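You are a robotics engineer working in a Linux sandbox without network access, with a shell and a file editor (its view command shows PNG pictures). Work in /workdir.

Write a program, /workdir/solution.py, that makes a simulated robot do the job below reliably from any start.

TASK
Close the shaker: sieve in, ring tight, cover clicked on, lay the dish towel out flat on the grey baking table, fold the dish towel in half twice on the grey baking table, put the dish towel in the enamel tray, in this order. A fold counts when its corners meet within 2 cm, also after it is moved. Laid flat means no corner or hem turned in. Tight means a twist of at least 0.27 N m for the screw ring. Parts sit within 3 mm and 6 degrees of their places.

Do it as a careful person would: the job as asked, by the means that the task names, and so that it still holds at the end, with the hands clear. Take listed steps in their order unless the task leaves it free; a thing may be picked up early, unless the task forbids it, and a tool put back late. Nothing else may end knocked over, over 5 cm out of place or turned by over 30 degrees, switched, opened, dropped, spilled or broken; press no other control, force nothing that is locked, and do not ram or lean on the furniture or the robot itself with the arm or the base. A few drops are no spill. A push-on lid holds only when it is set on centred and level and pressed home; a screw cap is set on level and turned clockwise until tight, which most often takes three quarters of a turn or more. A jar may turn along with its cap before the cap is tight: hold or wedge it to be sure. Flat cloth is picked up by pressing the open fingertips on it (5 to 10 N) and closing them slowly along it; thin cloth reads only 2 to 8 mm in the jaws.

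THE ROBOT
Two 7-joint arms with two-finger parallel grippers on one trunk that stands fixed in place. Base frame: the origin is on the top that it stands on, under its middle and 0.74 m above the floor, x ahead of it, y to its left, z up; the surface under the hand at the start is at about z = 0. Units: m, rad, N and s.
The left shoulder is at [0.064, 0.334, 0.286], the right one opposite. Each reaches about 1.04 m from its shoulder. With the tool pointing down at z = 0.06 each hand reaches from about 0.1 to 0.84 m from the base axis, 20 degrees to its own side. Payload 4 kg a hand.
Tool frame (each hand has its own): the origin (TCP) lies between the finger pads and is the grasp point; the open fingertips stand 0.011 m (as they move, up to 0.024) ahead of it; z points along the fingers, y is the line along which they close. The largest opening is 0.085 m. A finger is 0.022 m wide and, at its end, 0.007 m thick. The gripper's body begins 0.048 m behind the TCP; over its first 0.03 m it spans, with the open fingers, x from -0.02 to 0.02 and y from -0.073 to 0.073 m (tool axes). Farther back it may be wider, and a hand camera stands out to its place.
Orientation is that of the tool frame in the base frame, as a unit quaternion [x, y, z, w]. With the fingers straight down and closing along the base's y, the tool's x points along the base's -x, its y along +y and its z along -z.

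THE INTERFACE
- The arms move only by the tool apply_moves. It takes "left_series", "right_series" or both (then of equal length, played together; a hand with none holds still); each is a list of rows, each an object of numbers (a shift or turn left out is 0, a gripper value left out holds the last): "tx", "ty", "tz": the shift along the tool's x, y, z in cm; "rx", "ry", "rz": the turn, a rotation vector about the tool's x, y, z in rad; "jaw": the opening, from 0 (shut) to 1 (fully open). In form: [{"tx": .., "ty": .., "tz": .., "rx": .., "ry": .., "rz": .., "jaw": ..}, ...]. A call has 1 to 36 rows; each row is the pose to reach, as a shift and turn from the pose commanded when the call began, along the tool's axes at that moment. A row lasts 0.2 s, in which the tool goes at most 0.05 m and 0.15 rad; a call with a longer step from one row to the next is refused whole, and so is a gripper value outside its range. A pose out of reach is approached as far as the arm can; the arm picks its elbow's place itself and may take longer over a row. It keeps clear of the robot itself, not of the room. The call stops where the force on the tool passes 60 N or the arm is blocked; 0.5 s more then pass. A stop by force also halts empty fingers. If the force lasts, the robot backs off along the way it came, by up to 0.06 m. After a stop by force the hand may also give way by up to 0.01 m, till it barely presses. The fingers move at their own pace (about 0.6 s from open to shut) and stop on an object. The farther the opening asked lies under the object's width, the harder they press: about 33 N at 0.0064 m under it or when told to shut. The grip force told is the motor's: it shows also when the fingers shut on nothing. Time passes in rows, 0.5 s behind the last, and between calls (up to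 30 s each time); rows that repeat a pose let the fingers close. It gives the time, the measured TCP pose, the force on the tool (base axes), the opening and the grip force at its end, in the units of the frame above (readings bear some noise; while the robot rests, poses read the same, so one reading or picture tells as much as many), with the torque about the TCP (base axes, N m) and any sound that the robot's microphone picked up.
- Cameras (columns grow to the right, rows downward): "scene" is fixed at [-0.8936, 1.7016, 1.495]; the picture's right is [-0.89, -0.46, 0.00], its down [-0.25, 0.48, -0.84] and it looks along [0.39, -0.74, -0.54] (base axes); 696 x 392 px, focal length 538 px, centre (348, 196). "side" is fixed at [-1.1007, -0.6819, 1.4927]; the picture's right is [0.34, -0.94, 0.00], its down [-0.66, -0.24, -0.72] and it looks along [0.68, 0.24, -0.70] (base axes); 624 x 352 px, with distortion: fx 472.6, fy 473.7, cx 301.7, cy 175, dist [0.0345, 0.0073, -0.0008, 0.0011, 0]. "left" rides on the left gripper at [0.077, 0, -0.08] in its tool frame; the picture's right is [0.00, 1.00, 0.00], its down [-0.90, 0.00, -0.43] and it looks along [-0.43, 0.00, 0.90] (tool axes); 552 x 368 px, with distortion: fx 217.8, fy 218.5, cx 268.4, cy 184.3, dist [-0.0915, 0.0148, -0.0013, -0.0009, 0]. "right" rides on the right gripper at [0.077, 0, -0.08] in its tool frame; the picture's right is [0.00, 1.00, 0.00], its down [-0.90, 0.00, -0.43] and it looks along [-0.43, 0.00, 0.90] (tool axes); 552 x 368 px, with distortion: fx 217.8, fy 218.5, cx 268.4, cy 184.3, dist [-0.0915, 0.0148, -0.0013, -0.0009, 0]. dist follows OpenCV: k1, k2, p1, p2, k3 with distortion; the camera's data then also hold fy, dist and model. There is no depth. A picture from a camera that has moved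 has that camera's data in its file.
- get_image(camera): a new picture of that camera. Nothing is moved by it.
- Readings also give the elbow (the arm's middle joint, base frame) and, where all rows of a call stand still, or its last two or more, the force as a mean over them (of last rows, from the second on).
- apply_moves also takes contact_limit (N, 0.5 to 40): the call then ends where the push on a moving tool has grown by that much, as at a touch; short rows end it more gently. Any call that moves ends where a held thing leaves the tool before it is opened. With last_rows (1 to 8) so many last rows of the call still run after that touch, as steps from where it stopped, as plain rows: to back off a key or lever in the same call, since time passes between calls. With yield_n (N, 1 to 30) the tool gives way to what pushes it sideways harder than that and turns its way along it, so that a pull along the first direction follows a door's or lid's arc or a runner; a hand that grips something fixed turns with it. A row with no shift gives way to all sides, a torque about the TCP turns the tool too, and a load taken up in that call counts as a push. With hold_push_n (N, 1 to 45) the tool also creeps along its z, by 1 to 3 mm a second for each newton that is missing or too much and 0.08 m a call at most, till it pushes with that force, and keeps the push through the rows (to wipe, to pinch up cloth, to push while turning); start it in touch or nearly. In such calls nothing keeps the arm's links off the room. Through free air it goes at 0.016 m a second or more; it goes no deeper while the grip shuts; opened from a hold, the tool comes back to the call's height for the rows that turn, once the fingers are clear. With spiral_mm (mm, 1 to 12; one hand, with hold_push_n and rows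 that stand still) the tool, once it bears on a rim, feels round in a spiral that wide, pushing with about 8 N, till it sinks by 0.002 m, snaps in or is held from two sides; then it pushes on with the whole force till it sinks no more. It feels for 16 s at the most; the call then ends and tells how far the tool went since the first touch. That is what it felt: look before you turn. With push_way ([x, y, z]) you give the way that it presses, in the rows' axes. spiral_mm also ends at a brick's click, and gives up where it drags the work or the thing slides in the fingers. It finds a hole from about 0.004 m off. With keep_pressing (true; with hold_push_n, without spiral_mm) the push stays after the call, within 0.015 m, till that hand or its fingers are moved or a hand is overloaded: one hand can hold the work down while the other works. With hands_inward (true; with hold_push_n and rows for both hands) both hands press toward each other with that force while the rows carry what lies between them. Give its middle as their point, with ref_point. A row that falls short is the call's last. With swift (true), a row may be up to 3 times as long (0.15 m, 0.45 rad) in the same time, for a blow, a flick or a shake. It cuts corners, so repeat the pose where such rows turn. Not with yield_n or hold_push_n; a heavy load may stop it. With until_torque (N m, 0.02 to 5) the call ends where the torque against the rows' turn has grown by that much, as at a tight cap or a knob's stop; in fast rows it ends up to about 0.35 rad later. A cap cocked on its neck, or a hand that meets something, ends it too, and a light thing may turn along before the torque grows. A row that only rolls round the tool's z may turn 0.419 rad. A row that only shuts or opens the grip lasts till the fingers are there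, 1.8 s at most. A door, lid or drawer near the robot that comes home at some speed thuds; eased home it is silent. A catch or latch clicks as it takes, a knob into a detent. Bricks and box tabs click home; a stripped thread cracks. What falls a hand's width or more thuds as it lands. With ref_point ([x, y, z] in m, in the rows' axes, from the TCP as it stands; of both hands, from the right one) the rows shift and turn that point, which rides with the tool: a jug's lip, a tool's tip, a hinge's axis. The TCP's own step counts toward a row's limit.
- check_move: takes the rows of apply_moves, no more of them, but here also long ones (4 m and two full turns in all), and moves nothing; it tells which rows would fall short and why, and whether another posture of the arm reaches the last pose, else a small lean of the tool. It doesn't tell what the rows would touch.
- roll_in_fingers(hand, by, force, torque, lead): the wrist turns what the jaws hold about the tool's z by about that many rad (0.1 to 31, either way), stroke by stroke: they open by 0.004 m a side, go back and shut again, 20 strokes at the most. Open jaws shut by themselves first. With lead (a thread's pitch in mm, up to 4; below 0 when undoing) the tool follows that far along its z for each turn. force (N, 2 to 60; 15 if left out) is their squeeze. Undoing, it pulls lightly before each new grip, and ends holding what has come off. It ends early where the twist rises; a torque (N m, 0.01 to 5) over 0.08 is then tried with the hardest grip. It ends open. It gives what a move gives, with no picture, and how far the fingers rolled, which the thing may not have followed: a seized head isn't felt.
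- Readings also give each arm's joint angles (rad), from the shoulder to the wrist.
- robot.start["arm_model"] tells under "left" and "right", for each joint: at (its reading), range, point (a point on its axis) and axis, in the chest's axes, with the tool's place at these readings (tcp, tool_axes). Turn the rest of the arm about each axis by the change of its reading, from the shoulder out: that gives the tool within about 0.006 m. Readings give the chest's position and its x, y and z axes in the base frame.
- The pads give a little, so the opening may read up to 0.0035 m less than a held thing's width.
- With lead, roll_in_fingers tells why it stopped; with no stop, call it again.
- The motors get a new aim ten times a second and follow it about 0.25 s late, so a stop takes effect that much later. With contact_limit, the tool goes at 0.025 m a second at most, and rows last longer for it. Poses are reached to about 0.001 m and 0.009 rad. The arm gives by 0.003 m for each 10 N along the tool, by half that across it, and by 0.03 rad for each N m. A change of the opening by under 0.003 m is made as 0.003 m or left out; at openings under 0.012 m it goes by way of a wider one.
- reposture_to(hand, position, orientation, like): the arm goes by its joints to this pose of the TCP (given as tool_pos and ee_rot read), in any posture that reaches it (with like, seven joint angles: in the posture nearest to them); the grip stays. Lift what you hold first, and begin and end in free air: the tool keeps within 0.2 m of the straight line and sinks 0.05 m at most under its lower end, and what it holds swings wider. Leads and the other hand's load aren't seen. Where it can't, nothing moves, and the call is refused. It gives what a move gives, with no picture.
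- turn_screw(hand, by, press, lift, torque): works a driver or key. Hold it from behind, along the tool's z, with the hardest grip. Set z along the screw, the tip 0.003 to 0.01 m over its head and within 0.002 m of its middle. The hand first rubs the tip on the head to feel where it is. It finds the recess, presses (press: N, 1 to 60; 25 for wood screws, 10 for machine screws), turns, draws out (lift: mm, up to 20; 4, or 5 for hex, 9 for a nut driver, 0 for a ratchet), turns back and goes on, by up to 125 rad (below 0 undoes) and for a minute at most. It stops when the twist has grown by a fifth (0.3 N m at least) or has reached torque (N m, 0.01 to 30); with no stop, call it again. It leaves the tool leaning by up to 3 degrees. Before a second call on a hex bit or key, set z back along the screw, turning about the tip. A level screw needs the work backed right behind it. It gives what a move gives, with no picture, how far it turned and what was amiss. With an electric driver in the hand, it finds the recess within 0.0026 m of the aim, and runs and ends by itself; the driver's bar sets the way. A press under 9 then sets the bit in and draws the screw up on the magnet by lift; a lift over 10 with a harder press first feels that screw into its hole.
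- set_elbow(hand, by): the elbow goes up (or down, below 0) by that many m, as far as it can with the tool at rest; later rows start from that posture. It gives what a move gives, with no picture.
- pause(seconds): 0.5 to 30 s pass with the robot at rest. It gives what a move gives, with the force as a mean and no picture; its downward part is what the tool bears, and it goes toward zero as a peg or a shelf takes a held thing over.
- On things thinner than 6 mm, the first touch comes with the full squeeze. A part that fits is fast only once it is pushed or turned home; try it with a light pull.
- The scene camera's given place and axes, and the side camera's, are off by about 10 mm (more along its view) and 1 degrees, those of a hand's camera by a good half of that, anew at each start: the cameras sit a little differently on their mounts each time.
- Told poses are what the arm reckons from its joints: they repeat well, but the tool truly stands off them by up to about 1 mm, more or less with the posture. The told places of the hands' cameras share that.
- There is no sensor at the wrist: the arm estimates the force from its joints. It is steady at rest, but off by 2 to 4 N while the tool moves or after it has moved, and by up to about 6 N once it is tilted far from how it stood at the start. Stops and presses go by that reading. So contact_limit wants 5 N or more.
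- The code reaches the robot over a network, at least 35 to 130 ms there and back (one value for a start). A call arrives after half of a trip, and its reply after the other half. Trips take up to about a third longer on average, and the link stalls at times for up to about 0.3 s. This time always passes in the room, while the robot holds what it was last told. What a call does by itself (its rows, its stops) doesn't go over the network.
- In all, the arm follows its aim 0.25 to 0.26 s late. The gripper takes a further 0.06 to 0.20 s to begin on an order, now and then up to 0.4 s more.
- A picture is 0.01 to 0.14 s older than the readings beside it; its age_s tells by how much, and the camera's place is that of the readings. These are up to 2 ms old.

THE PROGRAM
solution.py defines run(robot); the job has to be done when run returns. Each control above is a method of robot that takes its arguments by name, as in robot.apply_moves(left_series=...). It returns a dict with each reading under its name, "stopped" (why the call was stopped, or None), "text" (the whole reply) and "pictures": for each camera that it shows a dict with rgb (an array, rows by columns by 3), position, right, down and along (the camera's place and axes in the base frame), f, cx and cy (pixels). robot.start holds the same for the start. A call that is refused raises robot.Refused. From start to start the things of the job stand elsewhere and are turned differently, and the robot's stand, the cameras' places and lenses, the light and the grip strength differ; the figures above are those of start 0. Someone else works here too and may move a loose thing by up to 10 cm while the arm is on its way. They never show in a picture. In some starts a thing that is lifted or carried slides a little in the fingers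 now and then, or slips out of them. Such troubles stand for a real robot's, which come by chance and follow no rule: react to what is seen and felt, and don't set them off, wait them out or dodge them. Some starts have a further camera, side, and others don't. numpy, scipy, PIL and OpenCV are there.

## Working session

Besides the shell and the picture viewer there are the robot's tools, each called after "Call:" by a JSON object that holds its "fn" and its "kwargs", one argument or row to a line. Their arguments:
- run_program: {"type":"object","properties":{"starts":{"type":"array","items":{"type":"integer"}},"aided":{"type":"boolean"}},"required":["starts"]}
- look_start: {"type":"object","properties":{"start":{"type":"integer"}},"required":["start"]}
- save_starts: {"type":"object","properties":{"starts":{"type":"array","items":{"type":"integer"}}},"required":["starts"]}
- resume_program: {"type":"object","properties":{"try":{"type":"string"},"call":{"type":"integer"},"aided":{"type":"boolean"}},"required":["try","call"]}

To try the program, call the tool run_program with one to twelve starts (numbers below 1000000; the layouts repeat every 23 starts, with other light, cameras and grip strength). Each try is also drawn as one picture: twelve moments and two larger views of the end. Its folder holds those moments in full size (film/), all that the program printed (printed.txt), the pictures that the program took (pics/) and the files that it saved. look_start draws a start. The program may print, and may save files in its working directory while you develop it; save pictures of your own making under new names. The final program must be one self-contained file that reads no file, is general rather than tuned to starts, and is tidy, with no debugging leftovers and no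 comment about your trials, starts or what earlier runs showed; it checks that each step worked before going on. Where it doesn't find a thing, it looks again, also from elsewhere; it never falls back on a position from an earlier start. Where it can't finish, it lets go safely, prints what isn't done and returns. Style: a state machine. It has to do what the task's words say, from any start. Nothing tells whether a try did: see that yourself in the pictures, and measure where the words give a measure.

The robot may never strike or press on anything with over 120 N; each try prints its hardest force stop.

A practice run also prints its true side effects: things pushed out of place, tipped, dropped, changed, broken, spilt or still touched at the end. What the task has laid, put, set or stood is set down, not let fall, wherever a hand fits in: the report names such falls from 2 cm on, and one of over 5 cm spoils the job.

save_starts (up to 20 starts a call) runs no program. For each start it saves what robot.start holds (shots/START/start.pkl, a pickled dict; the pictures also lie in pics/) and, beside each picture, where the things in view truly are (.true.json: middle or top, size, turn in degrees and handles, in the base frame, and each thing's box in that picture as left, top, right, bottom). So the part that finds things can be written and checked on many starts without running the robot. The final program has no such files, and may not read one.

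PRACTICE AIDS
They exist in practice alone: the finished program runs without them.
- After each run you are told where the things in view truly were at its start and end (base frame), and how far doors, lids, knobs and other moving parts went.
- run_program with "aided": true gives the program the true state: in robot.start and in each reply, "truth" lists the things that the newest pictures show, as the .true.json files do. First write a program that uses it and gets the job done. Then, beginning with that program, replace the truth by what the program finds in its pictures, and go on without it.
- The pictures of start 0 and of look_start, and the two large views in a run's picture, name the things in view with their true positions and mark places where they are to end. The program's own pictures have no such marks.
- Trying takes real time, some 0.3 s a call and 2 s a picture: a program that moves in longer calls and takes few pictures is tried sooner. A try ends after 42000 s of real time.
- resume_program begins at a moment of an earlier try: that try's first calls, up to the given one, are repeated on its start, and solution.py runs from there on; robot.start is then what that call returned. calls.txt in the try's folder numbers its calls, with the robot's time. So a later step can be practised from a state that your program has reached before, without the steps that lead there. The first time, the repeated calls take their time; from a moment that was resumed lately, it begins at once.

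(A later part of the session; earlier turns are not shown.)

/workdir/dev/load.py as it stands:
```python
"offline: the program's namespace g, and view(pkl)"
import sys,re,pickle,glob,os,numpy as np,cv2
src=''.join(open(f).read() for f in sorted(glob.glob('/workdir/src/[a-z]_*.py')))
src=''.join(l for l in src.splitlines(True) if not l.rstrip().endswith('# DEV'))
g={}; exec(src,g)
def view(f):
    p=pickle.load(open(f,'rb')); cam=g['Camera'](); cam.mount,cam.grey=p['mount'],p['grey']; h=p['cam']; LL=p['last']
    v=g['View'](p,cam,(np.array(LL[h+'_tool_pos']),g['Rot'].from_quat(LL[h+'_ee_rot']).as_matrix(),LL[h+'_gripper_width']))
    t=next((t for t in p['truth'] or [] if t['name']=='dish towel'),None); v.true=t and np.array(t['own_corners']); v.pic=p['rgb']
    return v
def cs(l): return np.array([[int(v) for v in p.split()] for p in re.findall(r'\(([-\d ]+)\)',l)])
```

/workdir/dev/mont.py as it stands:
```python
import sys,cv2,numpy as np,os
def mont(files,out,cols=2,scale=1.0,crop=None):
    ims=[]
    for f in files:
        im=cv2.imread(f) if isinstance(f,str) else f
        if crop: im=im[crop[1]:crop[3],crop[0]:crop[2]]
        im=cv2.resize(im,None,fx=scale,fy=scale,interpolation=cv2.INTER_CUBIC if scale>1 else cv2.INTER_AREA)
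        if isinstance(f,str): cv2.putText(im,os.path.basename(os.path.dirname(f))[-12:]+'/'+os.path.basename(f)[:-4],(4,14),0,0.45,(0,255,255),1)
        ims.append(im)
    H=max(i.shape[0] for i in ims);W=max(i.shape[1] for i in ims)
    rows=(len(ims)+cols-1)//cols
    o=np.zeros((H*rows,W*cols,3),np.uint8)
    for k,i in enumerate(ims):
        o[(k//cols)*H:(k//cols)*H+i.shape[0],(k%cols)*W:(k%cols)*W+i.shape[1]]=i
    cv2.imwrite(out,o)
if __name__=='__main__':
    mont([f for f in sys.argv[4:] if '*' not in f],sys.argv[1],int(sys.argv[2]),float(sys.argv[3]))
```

Call:
{"fn": "run_program", "kwargs": {
  "starts": [200,201,202,203,204,205,206,207,208,209,210,211],
  "aided": true
}}

```text
start 200: the program ran to its end; ended at 616 s after 400 calls; force stops 0; side effects: none; picture: runs/143_start200/film.png
truly, at the start (base frame, m): sieve top middle [0.13, 0.218, 0.022], turned 110.0 degrees; screw ring middle [0.012, 0.205, 0.019], turned -106.0 degrees; dust cover middle [0.262, 0.214, 0.016], turned 15.0 degrees; dish towel middle [0.158, -0.199, 0.024], its own corners [[0.228, -0.318, 0.001], [0.122, -0.197, 0.001], [0.014, -0.17, 0.001], [0.248, -0.248, 0.044]], 18% lying open; grey baking table top [0.33, -0.23, 0.0], turned 90.0 degrees; towel tray top [0.158, -0.66, 0.004], turned -68.0 degrees; shaker can middle [0.195, 0.125, 0.055], turned -90.0 degrees
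truly, at the end (base frame, m): sieve top middle [0.13, 0.218, 0.022], turned 110.0 degrees; screw ring middle [0.012, 0.205, 0.019], turned -106.0 degrees; dust cover middle [0.262, 0.214, 0.016], turned 15.0 degrees; dish towel middle [0.547, 0.032, 0.005], its own corners [[0.562, 0.275, 0.001], [0.375, -0.106, 0.014], [0.586, -0.257, 0.001], [0.638, 0.083, 0.021]], 51% lying open; grey baking table top [0.33, -0.23, 0.0], turned 90.0 degrees; towel tray top [0.158, -0.66, 0.004], turned -68.0 degrees; shaker can middle [0.195, 0.125, 0.055], turned -90.0 degrees
truly, parts that move: pink mailer front wall turns from 90 (shut) to 0 (open) degrees: 0 at the start, 0 to 0 on the way, 0 at the end; pink mailer back wall turns from 90 (shut) to 0 (open) degrees: -0 at the start, -0 to -0 on the way, -0 at the end; pink mailer left front ear turns from 90 (shut) to 0 (open) degrees: -0 at the start, -0 to -0 on the way, -0 at the end; pink mailer lid turns from 90 (shut) to 0 (open) degrees: -0 at the start, -0 to -0 on the way, -0 at the end; pink mailer left inner wall turns from 90 (shut) to 0 (open) degrees: 0 at the start, 0 to 0 on the way, 0 at the end; pink mailer left back ear turns from 90 (shut) to 0 (open) degrees: 0 at the start, 0 to 0 on the way, 0 at the end; pink mailer left lid wing turns from 90 (shut) to 0 (open) degrees: 0 at the start, 0 to 0 on the way, 0 at the end; pink mailer tuck flap turns from 90 (shut) to 0 (open) degrees: -0 at the start, -0 to -0 on the way, -0 at the end

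start 201: the program ran to its end; ended at 568 s after 327 calls; force stops 0; side effects: none; picture: runs/143_start201/film.png
truly, at the start (base frame, m): sieve top middle [0.241, 0.22, 0.022], turned 167.0 degrees; screw ring middle [0.113, 0.213, 0.02], turned -166.0 degrees; dust cover middle [0.096, 0.129, 0.019], turned 103.0 degrees; dish towel middle [0.151, -0.221, 0.029], its own corners [[0.255, -0.288, 0.001], [0.116, -0.236, 0.001], [0.011, -0.237, 0.001], [0.252, -0.252, 0.048]], 16% lying open; grey baking table top [0.33, -0.23, 0.0], turned 90.0 degrees; towel tray top [0.176, -0.661, 0.004], turned -65.0 degrees; enamel tray middle [0.176, -0.661, 0.014], turned -65.0 degrees
truly, at the end (base frame, m): sieve top middle [0.241, 0.22, 0.022], turned 167.0 degrees; screw ring middle [0.113, 0.213, 0.02], turned -166.0 degrees; dust cover middle [0.096, 0.129, 0.019], turned 103.0 degrees; dish towel middle [0.509, -0.019, 0.003], its own corners [[0.659, -0.26, 0.006], [0.678, 0.136, 0.019], [0.381, 0.074, 0.002], [0.32, -0.239, 0.001]], 83% lying open; grey baking table top [0.33, -0.23, 0.0], turned 90.0 degrees; towel tray top [0.176, -0.661, 0.004], turned -65.0 degrees; shaker can middle [0.195, 0.125, 0.055], turned -90.0 degrees
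truly, parts that move: pink mailer front wall turns from 90 (shut) to 0 (open) degrees: 0 at the start, 0 to 0 on the way, 0 at the end; pink mailer back wall turns from 90 (shut) to 0 (open) degrees: -0 at the start, -0 to -0 on the way, -0 at the end; pink mailer left front ear turns from 90 (shut) to 0 (open) degrees: -0 at the start, -0 to -0 on the way, -0 at the end; pink mailer left outer wall turns from 90 (shut) to 0 (open) degrees: 0 at the start, 0 to 0 on the way, 0 at the end; pink mailer left back ear turns from 90 (shut) to 0 (open) degrees: 0 at the start, 0 to 0 on the way, 0 at the end; pink mailer lid turns from 90 (shut) to 0 (open) degrees: -0 at the start, -0 to -0 on the way, -0 at the end; pink mailer left lid wing turns from 90 (shut) to 0 (open) degrees: 0 at the start, 0 to 0 on the way, 0 at the end; pink mailer left inner wall turns from 90 (shut) to 0 (open) degrees: 0 at the start, 0 to 0 on the way, 0 at the end
untangle, at 103 s: stopped in row 10 (left hand): the held thing left the tool; the commanded pose is now the measured one

start 202: the program ran to its end; ended at 603 s after 355 calls; force stops 0; side effects: none; picture: runs/143_start202/film.png
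truly, at the start (base frame, m): sieve top middle [0.242, 0.208, 0.022], turned -134.0 degrees; screw ring middle [0.008, 0.197, 0.018], turned 20.0 degrees; dust cover middle [0.1, 0.191, 0.019], turned 166.0 degrees; dish towel middle [0.236, -0.25, 0.028], its own corners [[0.321, -0.333, 0.001], [0.207, -0.238, 0.001], [0.109, -0.24, 0.001], [0.331, -0.29, 0.032]], 14% lying open; grey baking table top [0.33, -0.23, 0.0], turned 90.0 degrees; towel tray top [0.133, -0.56, 0.004], turned -91.0 degrees; enamel tray middle [0.133, -0.56, 0.014], turned -91.0 degrees
truly, at the end (base frame, m): sieve top middle [0.242, 0.208, 0.022], turned -134.0 degrees; screw ring middle [0.008, 0.197, 0.018], turned 20.0 degrees; dust cover middle [0.1, 0.191, 0.019], turned 166.0 degrees; dish towel middle [0.474, -0.041, 0.001], its own corners [[0.3, -0.283, 0.001], [0.314, 0.197, 0.001], [0.652, 0.203, 0.006], [0.634, -0.289, 0.013]], 98% lying open; grey baking table top [0.33, -0.23, 0.0], turned 90.0 degrees; towel tray top [0.133, -0.56, 0.004], turned -91.0 degrees; shaker can middle [0.195, 0.125, 0.055], turned -90.0 degrees; small drying board middle [0.135, 0.16, 0.006], turned -90.0 degrees; enamel tray middle [0.133, -0.56, 0.014], turned -91.0 degrees; pink mailer front wall middle [0.212, -0.21, -0.356], turned to 0.0 degrees (shut 90.0, open 0.0); pink mailer right front ear middle [0.213, -0.345, -0.356], turned to -0.0 degrees (shut 90.0, open 0.0)
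truly, parts that move: pink mailer right front ear turns from 90 (shut) to 0 (open) degrees: -0 at the start, -0 to -0 on the way, -0 at the end; pink mailer front wall turns from 90 (shut) to 0 (open) degrees: 0 at the start, 0 to 0 on the way, 0 at the end; pink mailer left front ear turns from 90 (shut) to 0 (open) degrees: -0 at the start, -0 to -0 on the way, -0 at the end
untangle, at 87 s: the left hand does not hold the towel

start 203: the program ran to its end; ended at 567 s after 352 calls; force stops 0; side effects: none; picture: runs/143_start203/film.png
truly, at the start (base frame, m): sieve top middle [0.217, 0.224, 0.022], turned -157.0 degrees; screw ring middle [0.032, 0.219, 0.02], turned 65.0 degrees; dust cover middle [0.122, 0.115, 0.019], turned -5.0 degrees; dish towel middle [0.122, -0.193, 0.03], its own corners [[0.192, -0.29, 0.001], [0.091, -0.173, 0.001], [-0.004, -0.155, 0.001], [0.176, -0.261, 0.035]], 14% lying open; grey baking table top [0.33, -0.23, 0.0], turned 90.0 degrees; towel tray top [0.115, -0.653, 0.004], turned -89.0 degrees; shaker can middle [0.195, 0.125, 0.055], turned -90.0 degrees
truly, at the end (base frame, m): sieve top middle [0.217, 0.224, 0.022], turned -157.0 degrees; screw ring middle [0.032, 0.219, 0.02], turned 65.0 degrees; dust cover middle [0.122, 0.115, 0.019], turned -5.0 degrees; dish towel middle [0.538, 0.085, 0.007], its own corners [[0.36, 0.142, 0.013], [0.683, -0.084, 0.001], [0.376, -0.07, 0.001], [0.577, 0.319, 0.002]], 54% lying open; grey baking table top [0.33, -0.23, 0.0], turned 90.0 degrees; towel tray top [0.115, -0.653, 0.004], turned -89.0 degrees; shaker can middle [0.195, 0.125, 0.055], turned -90.0 degrees
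spread, at 131 s: the right fingers did not get the right layers (7.6 mm)

start 204: the program ran to its end; ended at 579 s after 354 calls; force stops 0; side effects: none; picture: runs/143_start204/film.png
truly, at the start (base frame, m): sieve top middle [0.19, 0.212, 0.022], turned -90.0 degrees; screw ring middle [0.034, 0.197, 0.02], turned 20.0 degrees; dust cover middle [0.263, 0.199, 0.016], turned 64.0 degrees; dish towel middle [0.23, -0.211, 0.029], its own corners [[0.331, -0.274, 0.001], [0.193, -0.222, 0.001], [0.074, -0.234, 0.001], [0.334, -0.224, 0.05]], 16% lying open; grey baking table top [0.33, -0.23, 0.0], turned 90.0 degrees
truly, at the end (base frame, m): sieve top middle [0.19, 0.212, 0.022], turned -90.0 degrees; screw ring middle [0.034, 0.197, 0.02], turned 20.0 degrees; dust cover middle [0.262, 0.199, 0.016], turned 64.0 degrees; dish towel middle [0.508, -0.048, 0.002], its own corners [[0.359, -0.313, 0.001], [0.331, 0.17, 0.013], [0.65, 0.209, 0.004], [0.644, -0.226, 0.007]], 96% lying open; grey baking table top [0.33, -0.23, 0.0], turned 90.0 degrees; shaker can middle [0.195, 0.125, 0.055], turned -90.0 degrees
truly, parts that move: pink mailer back wall turns from 90 (shut) to 0 (open) degrees: -0 at the start, -0 to -0 on the way, -0 at the end; pink mailer right back ear turns from 90 (shut) to 0 (open) degrees: 0 at the start, 0 to 0 on the way, 0 at the end; pink mailer right outer wall turns from 90 (shut) to 0 (open) degrees: -0 at the start, -0 to -0 on the way, -0 at the end; pink mailer front wall turns from 90 (shut) to 0 (open) degrees: 0 at the start, 0 to 0 on the way, 0 at the end; pink mailer lid turns from 90 (shut) to 0 (open) degrees: -0 at the start, -0 to -0 on the way, -0 at the end; pink mailer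 left outer wall turns from 90 (shut) to 0 (open) degrees: 0 at the start, 0 to 0 on the way, 0 at the end; pink mailer right front ear turns from 90 (shut) to 0 (open) degrees: -0 at the start, -0 to -0 on the way, -0 at the end; pink mailer right lid wing turns from 90 (shut) to 0 (open) degrees: 0 at the start, 0 to 0 on the way, 0 at the end
inspect half, at 408 s: the corners lie 33 mm apart

start 205: the program ran to its end; ended at 562 s after 370 calls; force stops 0; side effects: none; picture: runs/143_start205/film.png
truly, at the start (base frame, m): sieve top middle [0.265, 0.21, 0.018], turned 12.0 degrees; screw ring middle [0.094, 0.227, 0.02], turned -133.0 degrees; dust cover middle [0.1, 0.054, 0.016], turned -85.0 degrees; dish towel middle [0.18, -0.188, 0.027], its own corners [[0.28, -0.267, 0.001], [0.147, -0.192, 0.001], [0.008, -0.181, 0.008], [0.27, -0.231, 0.032]], 16% lying open; grey baking table top [0.33, -0.23, 0.0], turned 90.0 degrees; towel tray top [0.182, -0.64, 0.004], turned -63.0 degrees; enamel tray middle [0.182, -0.64, 0.014], turned -63.0 degrees
truly, at the end (base frame, m): sieve top middle [0.265, 0.21, 0.018], turned 12.0 degrees; screw ring middle [0.094, 0.227, 0.02], turned -133.0 degrees; dust cover middle [0.1, 0.054, 0.016], turned -85.0 degrees; dish towel middle [0.493, -0.061, 0.001], its own corners [[0.657, 0.184, 0.001], [0.66, -0.295, 0.001], [0.33, -0.305, 0.002], [0.317, 0.183, 0.005]], 99% lying open; grey baking table top [0.33, -0.23, 0.0], turned 90.0 degrees; towel tray top [0.182, -0.64, 0.004], turned -63.0 degrees; shaker can middle [0.195, 0.125, 0.055], turned -90.0 degrees; small drying board middle [0.135, 0.16, 0.006], turned -90.0 degrees
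truly, parts that move: pink mailer front wall turns from 90 (shut) to 0 (open) degrees: 0 at the start, 0 to 0 on the way, 0 at the end; pink mailer back wall turns from 90 (shut) to 0 (open) degrees: -0 at the start, -0 to -0 on the way, -0 at the end; pink mailer left front ear turns from 90 (shut) to 0 (open) degrees: -0 at the start, -0 to -0 on the way, -0 at the end; pink mailer left outer wall turns from 90 (shut) to 0 (open) degrees: 0 at the start, 0 to 0 on the way, 0 at the end; pink mailer left back ear turns from 90 (shut) to 0 (open) degrees: 0 at the start, 0 to 0 on the way, 0 at the end; pink mailer lid turns from 90 (shut) to 0 (open) degrees: -0 at the start, -0 to -0 on the way, -0 at the end; pink mailer left lid wing turns from 90 (shut) to 0 (open) degrees: 0 at the start, 0 to 0 on the way, 0 at the end; pink mailer tuck flap turns from 90 (shut) to 0 (open) degrees: -0 at the start, -0 to -0 on the way, -0 at the end
spread, at 196 s: the left hand does not hold the towel

start 206: the program ran to its end; ended at 563 s after 356 calls; force stops 0; side effects: none; picture: runs/143_start206/film.png
truly, at the start (base frame, m): sieve top middle [0.19, 0.212, 0.022], turned -90.0 degrees; screw ring middle [0.006, 0.206, 0.017], turned -66.0 degrees; dust cover middle [0.117, 0.101, 0.019], turned 173.0 degrees; dish towel middle [0.222, -0.136, 0.025], its own corners [[0.293, -0.248, 0.001], [0.181, -0.148, 0.001], [0.095, -0.137, 0.011], [0.311, -0.154, 0.047]], 19% lying open; grey baking table top [0.33, -0.23, 0.0], turned 90.0 degrees; towel tray top [0.166, -0.661, 0.004], turned -89.0 degrees; enamel tray middle [0.166, -0.661, 0.014], turned -89.0 degrees; shaker can middle [0.195, 0.125, 0.055], turned -90.0 degrees
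truly, at the end (base frame, m): sieve top middle [0.19, 0.212, 0.022], turned -90.0 degrees; screw ring middle [0.006, 0.206, 0.017], turned -66.0 degrees; dust cover middle [0.117, 0.101, 0.019], turned 173.0 degrees; dish towel middle [0.473, -0.023, 0.001], its own corners [[0.639, -0.269, 0.007], [0.642, 0.22, 0.007], [0.304, 0.221, 0.007], [0.304, -0.269, 0.001]], 100% lying open; grey baking table top [0.33, -0.23, 0.0], turned 90.0 degrees; towel tray top [0.166, -0.661, 0.004], turned -89.0 degrees; shaker can middle [0.195, 0.125, 0.055], turned -90.0 degrees; small drying board middle [0.135, 0.16, 0.006], turned -90.0 degrees
truly, parts that move: pink mailer lid turns from 90 (shut) to 0 (open) degrees: -0 at the start, -0 to -0 on the way, -0 at the end; pink mailer tuck flap turns from 90 (shut) to 0 (open) degrees: -0 at the start, -0 to -0 on the way, -0 at the end

start 207: the program ran to its end; ended at 627 s after 381 calls; force stops 0; side effects: none; picture: runs/143_start207/film.png
truly, at the start (base frame, m): sieve top middle [0.218, 0.227, 0.022], turned -108.0 degrees; screw ring middle [0.04, 0.197, 0.02], turned 28.0 degrees; dust cover middle [0.08, 0.115, 0.019], turned -90.0 degrees; dish towel middle [0.241, -0.214, 0.027], its own corners [[0.339, -0.291, 0.001], [0.202, -0.223, 0.001], [0.114, -0.237, 0.003], [0.339, -0.244, 0.043]], 16% lying open; grey baking table top [0.33, -0.23, 0.0], turned 90.0 degrees; towel tray top [0.156, -0.574, 0.004], turned -103.0 degrees; enamel tray middle [0.156, -0.574, 0.014], turned -103.0 degrees
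truly, at the end (base frame, m): sieve top middle [0.219, 0.222, 0.022], turned -107.0 degrees; screw ring middle [0.042, 0.19, 0.02], turned 28.0 degrees; dust cover middle [0.083, 0.108, 0.019], turned -90.0 degrees; dish towel middle [0.535, 0.03, 0.005], its own corners [[0.389, 0.118, 0.015], [0.637, -0.25, 0.001], [0.378, -0.105, 0.001], [0.583, 0.312, 0.001]], 58% lying open; grey baking table top [0.33, -0.23, 0.0], turned 90.0 degrees; towel tray top [0.156, -0.574, 0.004], turned -103.0 degrees; shaker can middle [0.198, 0.119, 0.055], turned -90.0 degrees
truly, parts that move: pink mailer right outer wall turns from 90 (shut) to 0 (open) degrees: -0 at the start, -0 to -0 on the way, -0 at the end; pink mailer right back ear turns from 90 (shut) to 0 (open) degrees: 0 at the start, 0 to 0 on the way, 0 at the end; pink mailer back wall turns from 90 (shut) to 0 (open) degrees: -0 at the start, -0 to -0 on the way, -0 at the end; pink mailer right front ear turns from 90 (shut) to 0 (open) degrees: -0 at the start, -0 to -0 on the way, -0 at the end; pink mailer front wall turns from 90 (shut) to 0 (open) degrees: 0 at the start, 0 to 0 on the way, 0 at the end; pink mailer right inner wall turns from 90 (shut) to 0 (open) degrees: 0 at the start, 0 to 0 on the way, 0 at the end; pink mailer right lid wing turns from 90 (shut) to 0 (open) degrees: 0 at the start, 0 to 0 on the way, 0 at the end; pink mailer lid turns from 90 (shut) to 0 (open) degrees: -0 at the start, -0 to -0 on the way, -0 at the end
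spread, at 86 s: the right fingers did not get the right layers (11.6 mm)
spread, at 110 s: the right fingers did not get the right layers (12.5 mm)
spread, at 136 s: the right fingers did not get the right layers (11.9 mm)

start 208: the program ran to its end; ended at 574 s after 353 calls; force stops 0; side effects: none; picture: runs/143_start208/film.png
truly, at the start (base frame, m): sieve top middle [0.254, 0.226, 0.022], turned 124.0 degrees; screw ring middle [0.042, 0.196, 0.02], turned 75.0 degrees; dust cover middle [0.105, 0.069, 0.019], turned 72.0 degrees; dish towel middle [0.198, -0.257, 0.027], its own corners [[0.27, -0.358, 0.001], [0.169, -0.237, 0.001], [0.075, -0.198, 0.001], [0.274, -0.304, 0.048]], 15% lying open; grey baking table top [0.33, -0.23, 0.0], turned 90.0 degrees; towel tray top [0.174, -0.555, 0.004], turned -91.0 degrees; enamel tray middle [0.174, -0.555, 0.014], turned -91.0 degrees; shaker can middle [0.195, 0.125, 0.055], turned -90.0 degrees
truly, at the end (base frame, m): sieve top middle [0.254, 0.226, 0.022], turned 124.0 degrees; screw ring middle [0.042, 0.196, 0.02], turned 75.0 degrees; dust cover middle [0.105, 0.069, 0.019], turned 72.0 degrees; dish towel middle [0.522, -0.033, 0.003], its own corners [[0.675, 0.198, 0.018], [0.645, -0.236, 0.007], [0.346, -0.272, 0.003], [0.377, 0.209, 0.011]], 91% lying open; grey baking table top [0.33, -0.23, 0.0], turned 90.0 degrees; towel tray top [0.174, -0.555, 0.004], turned -91.0 degrees; shaker can middle [0.195, 0.125, 0.055], turned -90.0 degrees
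truly, parts that move: pink mailer right outer wall turns from 90 (shut) to 0 (open) degrees: -0 at the start, -0 to -0 on the way, -0 at the end; pink mailer right front ear turns from 90 (shut) to 0 (open) degrees: -0 at the start, -0 to -0 on the way, -0 at the end; pink mailer right inner wall turns from 90 (shut) to 0 (open) degrees: 0 at the start, 0 to 0 on the way, 0 at the end; pink mailer front wall turns from 90 (shut) to 0 (open) degrees: 0 at the start, 0 to 0 on the way, 0 at the end; pink mailer back wall turns from 90 (shut) to 0 (open) degrees: -0 at the start, -0 to -0 on the way, -0 at the end; pink mailer lid turns from 90 (shut) to 0 (open) degrees: -0 at the start, -0 to -0 on the way, -0 at the end; pink mailer left back ear turns from 90 (shut) to 0 (open) degrees: 0 at the start, 0 to 0 on the way, 0 at the end; pink mailer left lid wing turns from 90 (shut) to 0 (open) degrees: 0 at the start, 0 to 0 on the way, 0 at the end
spread, at 151 s: the right fingers did not get the right layers (11.6 mm)
inspect half, at 395 s: a hem lies rolled or pleated

start 209: the program ran to its end; ended at 561 s after 346 calls; force stops 0; side effects: none; picture: runs/143_start209/film.png
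truly, at the start (base frame, m): sieve top middle [0.165, 0.235, 0.022], turned -178.0 degrees; screw ring middle [0.239, 0.202, 0.02], turned -97.0 degrees; dust cover middle [0.033, 0.177, 0.019], turned 113.0 degrees; dish towel middle [0.242, -0.225, 0.029], its own corners [[0.319, -0.31, 0.001], [0.211, -0.21, 0.001], [0.09, -0.17, 0.001], [0.323, -0.282, 0.038]], 16% lying open; grey baking table top [0.33, -0.23, 0.0], turned 90.0 degrees; towel tray top [0.171, -0.57, 0.004], turned -112.0 degrees; enamel tray middle [0.171, -0.57, 0.014], turned -112.0 degrees; shaker can middle [0.195, 0.125, 0.055], turned -90.0 degrees
truly, at the end (base frame, m): sieve top middle [0.165, 0.235, 0.022], turned -178.0 degrees; screw ring middle [0.239, 0.202, 0.02], turned -97.0 degrees; dust cover middle [0.033, 0.177, 0.019], turned 113.0 degrees; dish towel middle [0.47, -0.006, 0.001], its own corners [[0.309, -0.257, 0.006], [0.303, 0.226, 0.001], [0.627, 0.24, 0.001], [0.64, -0.238, 0.001]], 98% lying open; grey baking table top [0.33, -0.23, 0.0], turned 90.0 degrees; towel tray top [0.171, -0.57, 0.004], turned -112.0 degrees; shaker can middle [0.195, 0.125, 0.055], turned -90.0 degrees
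truly, parts that move: pink mailer back wall turns from 90 (shut) to 0 (open) degrees: -0 at the start, -0 to -0 on the way, -0 at the end; pink mailer right outer wall turns from 90 (shut) to 0 (open) degrees: -0 at the start, -0 to -0 on the way, -0 at the end; pink mailer right back ear turns from 90 (shut) to 0 (open) degrees: 0 at the start, 0 to 0 on the way, 0 at the end; pink mailer front wall turns from 90 (shut) to 0 (open) degrees: 0 at the start, 0 to 0 on the way, 0 at the end; pink mailer right lid wing turns from 90 (shut) to 0 (open) degrees: 0 at the start, 0 to 0 on the way, 0 at the end; pink mailer lid turns from 90 (shut) to 0 (open) degrees: -0 at the start, -0 to -0 on the way, -0 at the end; pink mailer left back ear turns from 90 (shut) to 0 (open) degrees: 0 at the start, 0 to 0 on the way, 0 at the end; pink mailer left inner wall turns from 90 (shut) to 0 (open) degrees: 0 at the start, 0 to 0 on the way, 0 at the end
spread, at 123 s: a pose was out of reach
spread, at 240 s: the right fingers did not get the right layers (10.8 mm)
spread, at 502 s: the left fingers did not get the right layers (0.0 mm)
spread, at 560 s: the left fingers did not get the right layers (0.0 mm)

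start 210: the program ran to its end; ended at 567 s after 381 calls; force stops 0; side effects: none; picture: runs/143_start210/film.png
truly, at the start (base frame, m): sieve top middle [0.226, 0.212, 0.022], turned 130.0 degrees; dust cover middle [0.112, 0.088, 0.019], turned 70.0 degrees; dish towel middle [0.156, -0.186, 0.025], its own corners [[0.227, -0.292, 0.001], [0.125, -0.169, 0.001], [0.03, -0.14, 0.003], [0.232, -0.243, 0.026]], 15% lying open; grey baking table top [0.33, -0.23, 0.0], turned 90.0 degrees
truly, at the end (base frame, m): sieve top middle [0.226, 0.212, 0.022], turned 130.0 degrees; dust cover middle [0.112, 0.088, 0.019], turned 70.0 degrees; dish towel middle [0.489, -0.04, 0.002], its own corners [[0.311, -0.279, 0.012], [0.351, 0.194, 0.016], [0.669, 0.19, 0.016], [0.639, -0.275, 0.013]], 97% lying open; grey baking table top [0.33, -0.23, 0.0], turned 90.0 degrees; shaker can middle [0.195, 0.125, 0.055], turned -90.0 degrees
spread, at 396 s: the left fingers did not get the right layers (0.0 mm)

start 211: the program ran to its end; ended at 632 s after 381 calls; force stops 0; side effects: none; picture: runs/143_start211/film.png
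truly, at the start (base frame, m): sieve top middle [0.263, 0.229, 0.018], turned -85.0 degrees; screw ring middle [0.047, 0.229, 0.02], turned -90.0 degrees; dust cover middle [0.08, 0.115, 0.019], turned -90.0 degrees; dish towel middle [0.193, -0.237, 0.025], its own corners [[0.267, -0.345, 0.001], [0.157, -0.23, 0.001], [0.082, -0.209, 0.013], [0.257, -0.311, 0.041]], 16% lying open; grey baking table top [0.33, -0.23, 0.0], turned 90.0 degrees; towel tray top [0.133, -0.55, 0.004], turned -100.0 degrees; shaker can middle [0.195, 0.125, 0.055], turned -90.0 degrees
truly, at the end (base frame, m): sieve top middle [0.263, 0.229, 0.018], turned -85.0 degrees; screw ring middle [0.047, 0.229, 0.02], turned -90.0 degrees; dust cover middle [0.08, 0.115, 0.019], turned -90.0 degrees; dish towel middle [0.53, 0.052, 0.005], its own corners [[0.328, 0.123, 0.012], [0.583, -0.178, 0.001], [0.397, -0.079, 0.017], [0.585, 0.318, 0.001]], 55% lying open; grey baking table top [0.33, -0.23, 0.0], turned 90.0 degrees; towel tray top [0.133, -0.55, 0.004], turned -100.0 degrees; shaker can middle [0.195, 0.125, 0.055], turned -90.0 degrees
truly, parts that move: pink mailer right outer wall turns from 90 (shut) to 0 (open) degrees: -0 at the start, -0 to -0 on the way, -0 at the end; pink mailer right front ear turns from 90 (shut) to 0 (open) degrees: -0 at the start, -0 to -0 on the way, -0 at the end; pink mailer right inner wall turns from 90 (shut) to 0 (open) degrees: 0 at the start, 0 to 0 on the way, 0 at the end; pink mailer front wall turns from 90 (shut) to 0 (open) degrees: 0 at the start, 0 to 0 on the way, 0 at the end; pink mailer left outer wall turns from 90 (shut) to 0 (open) degrees: 0 at the start, 0 to 0 on the way, 0 at the end; pink mailer left inner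 wall turns from 90 (shut) to 0 (open) degrees: 0 at the start, 0 to 0 on the way, 0 at the end; pink mailer left front ear turns from 90 (shut) to 0 (open) degrees: -0 at the start, -0 to -0 on the way, -0 at the end
```

```bash
cd /workdir; cat > dev/seq.py <<'E'
import sys,re,glob
for run in sys.argv[1:]:
  for d in sorted(glob.glob(f'runs/{run}_start*')):
    out=[]
    for l in open(d+'/log.txt'):
        if l.startswith('STATE'):
            n=l.split(' call')[0][6:].strip(); t=l.split()[-1]
            if n in('inspect','inspect corners','turn to towel'): continue
            out.append({'untangle':'UNT','smooth':'sm','square up':'sq','draw nearer':'dn','crease':'cr','first fold':'F1','second fold':'F2','spread':'SP'}.get(n,n)+t.split('.')[0])
        elif l.startswith('spread '): out[-1]+='+' if l.split()[1][0]!='-' else '-'
        elif l.startswith('FAILED'): out[-1]+='!'
        elif l.startswith('RECT') and out and out[-1][:2] in('SP','sm') and '[' not in out[-1]:
            out[-1]+=l.split('blunt ')[1].strip().replace(', ',',')
    print(d[-3:],' '.join(out))
E
python3 dev/seq.py 143; echo; python3 dev/seq.py 141
```

```text
200 UNT17 SP105+ SP144+[3,22,5,5] sm170[3,16,5,4] SP219+[15,5,12,5] sm243[5,6,13,4] dn275 sq285 cr300 sq313 F1329 inspect half362 F2375 find tray402 inspect quarter406 put away415 inspect tray433 donedone take out444 SP519- UNT544
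201 UNT17! UNT117 SP204+[4,15,7,6] SP248+[6,6,7,9] sm281[6,5,8,9] cr298 dn311 F1321 inspect half354 F2369 find tray396 inspect quarter401 put away410 inspect tray433 donedone take out444 SP537+
202 UNT27! UNT90 SP164+ UNT204 UNT255 SP340+[31,2,9,4] sm380[5,1,8,6] SP417+[1,18,0,17] sm454[1,7,0,18] SP504-[11,3,3,4] sm538
203 UNT18 SP111+! SP139+[1,13,11,15] SP172+[23,3,11,8] sm209[4,6,12,6] SP260-[9,12,4,1] sm291[9,5,5,1] cr331 F1344 inspect half383 draw half nearer387 inspect half399 F2416 find tray446 inspect quarter450 put away460 inspect tray480 donedone take out490
204 UNT17 SP101+ UNT139 SP191+[5,5,5,27] sm228[5,5,6,33] SP254-[26,6,16,2] sm282[6,5,3,4] sq336 cr351 F1364 inspect half398! UNT410 UNT496 SP547+
205 UNT16 SP105+ SP137- SP173-![47,31,28,108] UNT208 SP285+[21,7,4,1] sm319[21,6,4,2] SP382+[2,13,3,15] sm417[3,5,3,15] SP477-[19,10,9,4] sm506[15,9,3,4]
206 UNT16 SP91+[12,8,8,5] sm131[5,8,8,5] dn159 sq169 cr184 sq196 F1211 inspect half243 F2257 find tray282 inspect quarter287 put away296 inspect tray315 donedone take out324 SP406+ SP443+[11,22,7,0] sm483[11,8,7,0] sq513 dn528 sq538 sq553
207 UNT16 SP69+! SP94+! SP119+! SP144+[2,9,10,4] SP184+[12,7,12,9] sm221[3,7,16,7] SP284-[6,11,4,14] sm320[5,5,4,9] sq396 cr414 F1427 inspect half460 F2476 find tray504 inspect quarter509 put away518 inspect tray541 donedone take out550
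208 UNT17 SP130+! SP159+[22,4,14,8] SP196+[4,4,4,19] sm226[3,4,4,21] SP261-[20,7,16,0] sm290[6,7,6,2] cr339 F1352 inspect half385! UNT397 SP544+
209 UNT17 SP101+![24,21,73,13] UNT146 SP223+! SP250+ SP290+[3,17,1,17] sm330[2,11,1,22] SP380-[22,2,25,4] sm411[8,2,15,5] SP485-![12,4,16,6] sm506[13,4,17,7] SP544-!
210 UNT17 UNT92 SP169+[16,8,21,10] SP210-[10,26,7,12] SP241+[16,2,22,8] sm286[5,5,4,4] dn360 dn370 SP380-![12,12,5,4] sm399[3,12,5,3] dn453 SP463-[9,17,7,7] sm492[9,17,7,0] SP536+
211 UNT15 SP104+[9,3,9,9] SP144+[6,14,4,15] sm173[5,7,3,24] SP250-[19,5,15,2] sm275[6,4,10,4] cr324 F1336 inspect half371 F2385 find tray412 inspect quarter416 put away426 inspect tray448 donedone take out458 UNT545

200 UNT17 UNT98 SP146+[4,14,8,21] sm184[7,6,5,26] SP231-[22,4,8,5] sm256[9,5,3,4] dn296 sq306 sq321 cr336 F1347! inspect half362! sm370[7,1,5,6] cr386 F1397! inspect half420! UNT433 UNT524
201 UNT17 UNT112 SP164+ SP201+![10,7,21,14] SP220+[5,21,6,4] sm253[5,7,5,2] SP311-[2,3,16,3] sm340[1,4,4,2] sq384 dn400 cr410 sq421 F1437 inspect half472! UNT489
202 UNT27 SP109+[9,1,2,11] SP150+[1,7,4,14] sm179[2,5,5,17] SP243-[12,3,10,2] sm273[7,2,21,4] SP360-[3,16,4,18] sm390[3,8,4,11] SP450-[8,5,6,3] sm480[9,4,11,2] sq528 dn544 sq553
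203 UNT18 UNT97 SP149+[4,19,1,21] sm187[5,9,1,27] SP246-[19,3,15,3] sm272[9,6,7,2] dn334 sq344 cr357 sq369 F1384! inspect half402! sm410[7,5,3,3] cr435 SP447-[4,6,6,18] sm481[4,6,6,5] sq515 cr531 F1543 inspect half577 F2591 find tray633 inspect quarter638 put away647 inspect tray670
204 UNT17 SP107+[38,11,1,8] SP143+[8,17,5,37] sm180[8,5,5,37] SP222-[6,5,17,0] sm255[8,5,9,3] SP323-[4,8,1,6] sm357[5,10,1,1] cr386 F1397! inspect half414! sm422[8,8,1,3] sq439 cr455 F1467! inspect half491! UNT503
205 UNT16 SP95+[9,3,4,7] sm128[0,4,3,7] dn166 sq176 sq189 cr203 F1214! inspect half230! sm237[5,3,5,5] cr253 F1264! inspect half279! sm286[9,5,5,8] sq302 cr317 dn330 dn339 SP349+[3,12,1,3] sm391[3,2,1,4] cr420 F1431 inspect half462! UNT482 SP560
206 UNT16 UNT103 SP156+[14,10,12,9] SP194+[8,23,4,12] sm223[6,8,3,15] SP297+[22,8,7,9] sm328[5,9,7,9] dn368 sq378 cr393 F1403! inspect half418! sm426[3,10,7,3] cr442 F1453! inspect half467! sm475[5,8,6,2] cr491 F1501! inspect half522! UNT530
207 UNT16 SP96+! UNT141 UNT224 SP308+[4,21,3,1] sm346[3,9,3,1] dn376 sq386 sq401 sq417 cr433 sq444 F1460 inspect half492 F2507 find tray548 inspect quarter553!
208 UNT17 SP96+[39,6,6,5] sm129[20,5,7,4] SP164+[3,10,4,29] sm204[5,4,4,38] SP252+![4,5,4,38] SP270+![5,6,4,38] SP288+![4,5,4,38] SP305-[26,1,10,2] sm335[24,1,3,4] SP384+[2,17,2,29] sm412[5,10,3,25] SP460+[34,6,7,5] sm490[16,5,7,4] SP538+
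209 UNT17 SP102+[19,4,1,8] sm139[3,4,1,8] sq169 sq185 dn201 cr211 sq222 F1238! inspect half255! sm264[4,2,3,5] sq280 cr296 F1308! inspect half324! sm333[6,5,3,5] sq350 cr366 sq379 F1396! inspect half414! sm423[10,2,3,8] sq440 dn456 sq466 cr482 F1494! inspect half522! UNT535
210 UNT17 SP66+[9,4,18,10] sm100[3,4,8,7] sq161 dn176 sq186 cr201! cr213 F1223! inspect half277 F2291! inspect half296 F2310! inspect half315 UNT318 SP395+! SP423+! SP464+[10,1,85,12] SP502-[4,3,5,4] SP532+![3,4,9,8] SP557+!
211 UNT15 SP68+ SP102+[6,5,13,6] sm144[4,3,23,5] SP198-[5,22,4,15] sm224[3,3,4,7] cr274 sq286 F1302! inspect half324! UNT337 SP421+[17,4,11,3] sm453[13,4,11,1] SP538+![14,4,10,3] sm557
```

```bash
cd /workdir; python3 dev/ff.py 143 2>&1 | tail -40; python3 dev/match.py 143 2>&1 | tail -40
```

```text
143 200 flat L [[303, 194], [638, 197]] R [[290, -287], [632, -292]] moved [[7, -8], [7, -11]] [[2, 3, 0], [7, -4, 0]] then [[-1, 7], [3, 5]] top-low [[-2, -2, 23], [-3, 2, 10]]
143 201 flat L [[299, 220], [637, 213]] R [[308, -265], [642, -265]] moved [[2, -3], [0, -1]] [[-6, 7, 0], [4, 8, 0]] then [[3, 7], [1, 4]] top-low [[14, -18, 24], [-1, 3, 9]]
143 203 flat L [[315, 215], [648, 221]] R [[316, -272], [657, -269]] moved [[-5, -9], [1, -7]] [[-12, 0, 0], [4, 6, 0]] then [[0, 5], [2, 4]] top-low [[11, -13, 14], [-1, -9, 2]]
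143 204 flat L [[299, 200], [633, 215]] R [[323, -285], [653, -253]] moved [[-5, -4], [0, 0]] [[2, 8, 0], [1, 9, 0]] then [[-2, 6], [-3, 10]] top-low [[7, 5, 17], [-8, -4, 4]]
143 206 flat L [[304, 206], [642, 205]] R [[296, -281], [634, -284]] moved [[-1, -9], [0, -4]] [[2, 0, 0], [1, 4, 0]] then [[0, 1], [2, 9]] top-low [[6, 4, 11], [-4, -1, 11]]
143 207 flat L [[305, 200], [642, 208]] R [[324, -288], [656, -272]] moved [[-4, -7], [-1, -3]] [[1, 1, 0], [-2, -2, 0]] then [[-2, 13], [-1, 0]] top-low [[4, -8, 18], [-4, 0, 10]]
143 208 flat L [[315, 204], [643, 198]] R [[301, -277], [639, -280]] moved [[-3, -3], [3, 4]] [[-8, 8, 0], [10, 13, 0]] then [[4, 12], [6, 6]] top-low [[4, 10, 13], [-6, -5, 10]]
143 211 flat L [[312, 202], [646, 189]] R [[279, -279], [617, -296]] moved [[-4, -5], [-3, -1]] [[-12, 0, 0], [-1, 0, 0]] then [[-5, 5], [-1, 7]] top-low [[2, -6, 19], [-4, 1, 1]]
143_start200 half [1 1] match 0.95 gap 11 true2d 3 3d 14 [(2, 2, 15), (5, 3, 1)]
143_start200 half [0 1] match 0.96 gap 5 true2d 5 3d 7 [(-2, 2, 1), (1, -2, 6)]
143_start200 quarter [0 0] match 0.95 gap 31 true2d 29 3d 35 [(0, -28, 2), (1, -27, 1), (8, -31, 25), (-21, -27, 5)]
143_start200 tray [0 0] match 0.92 gap 24 true2d 26 3d 31 [(-3, 1, 6), (-1, 0, 5), (1, 4, 22), (-25, 4, 5)]
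143_start201 half [1 0] match 0.96 gap 23 true2d 4 3d 8 [(-23, 4, 8), (-23, 8, 15)]
143_start201 half [0 0] match 0.95 gap 5 true2d 4 3d 8 [(-1, 5, 8), (-4, 8, 1)]
143_start201 quarter [0 1] match 0.87 gap 8 true2d 13 3d 25 [(-2, 1, 1), (-7, 0, 1), (-3, -6, 15), (6, 0, 23)]
143_start201 tray [0 1] match 0.70 gap 9 true2d 20 3d 29 [(-4, -6, 8), (-10, -4, 8), (-8, -4, 22), (8, 5, 30)]
143_start203 half [0 1] match 0.93 gap 16 true2d 6 3d 14 [(1, 8, 5), (7, 7, 18)]
143_start203 half [1 1] match 0.96 gap 15 true2d 12 3d 12 [(2, 0, 1), (0, 12, 1)]
143_start203 quarter [1 0] match 0.94 gap 8 true2d 13 3d 19 [(-1, -10, 20), (2, 3, 13), (1, -1, 3), (3, -5, 12)]
143_start203 tray [1 0] match 0.96 gap 13 true2d 12 3d 13 [(-5, -7, 20), (1, 4, 15), (-1, -7, 8), (0, -8, 15)]
143_start204 half [1 1] match 0.92 gap 32 true2d 32 3d 32 [(3, 1, 4), (-10, 30, 3)]
143_start206 half [1 1] match 0.92 gap 8 true2d 5 3d 9 [(1, 1, 8), (-4, 4, 1)]
143_start206 half [0 1] match 0.94 gap 2 true2d 2 3d 3 [(0, 0, 1), (2, -1, 3)]
143_start206 quarter [0 0] match 0.94 gap 6 true2d 8 3d 14 [(-1, 1, 3), (-6, 4, 1), (0, -1, 12), (-3, -4, 13)]
143_start206 tray [0 0] match 0.96 gap 9 true2d 7 3d 12 [(-7, 3, 7), (-8, 3, 5), (-2, 4, 15), (-9, 4, 17)]
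143_start207 half [0 1] match 0.90 gap 6 true2d 5 3d 16 [(2, 3, 4), (6, 7, 19)]
143_start207 half [1 1] match 0.96 gap 9 true2d 6 3d 6 [(0, 2, 2), (-1, 8, 1)]
143_start207 quarter [1 0] match 0.90 gap 7 true2d 9 3d 19 [(-2, -2, 21), (6, 4, 17), (-1, 3, 2), (2, 2, 13)]
143_start207 tray [1 0] match 0.92 gap 11 true2d 12 3d 20 [(-6, -2, 24), (5, 5, 22), (-4, -4, 6), (-3, -2, 17)]
143_start208 half [1 1] match 0.50 gap 11 true2d 9 3d 12 [(4, -5, 11), (2, 4, 3)]
143_start211 half [1 1] match 0.96 gap 9 true2d 4 3d 12 [(1, 2, 13), (0, 6, 1)]
143_start211 half [0 1] match 0.93 gap 1 true2d 4 3d 4 [(1, 1, 3), (5, 0, 5)]
143_start211 quarter [0 0] match 0.95 gap 11 true2d 12 3d 18 [(-9, 7, 8), (-10, 13, 1), (-1, 3, 12), (-9, 6, 18)]
143_start211 tray [0 0] match 0.87 gap 14 true2d 19 3d 25 [(-10, -14, 16), (-8, -14, 5), (-1, 4, 16), (-7, 0, 26)]
```

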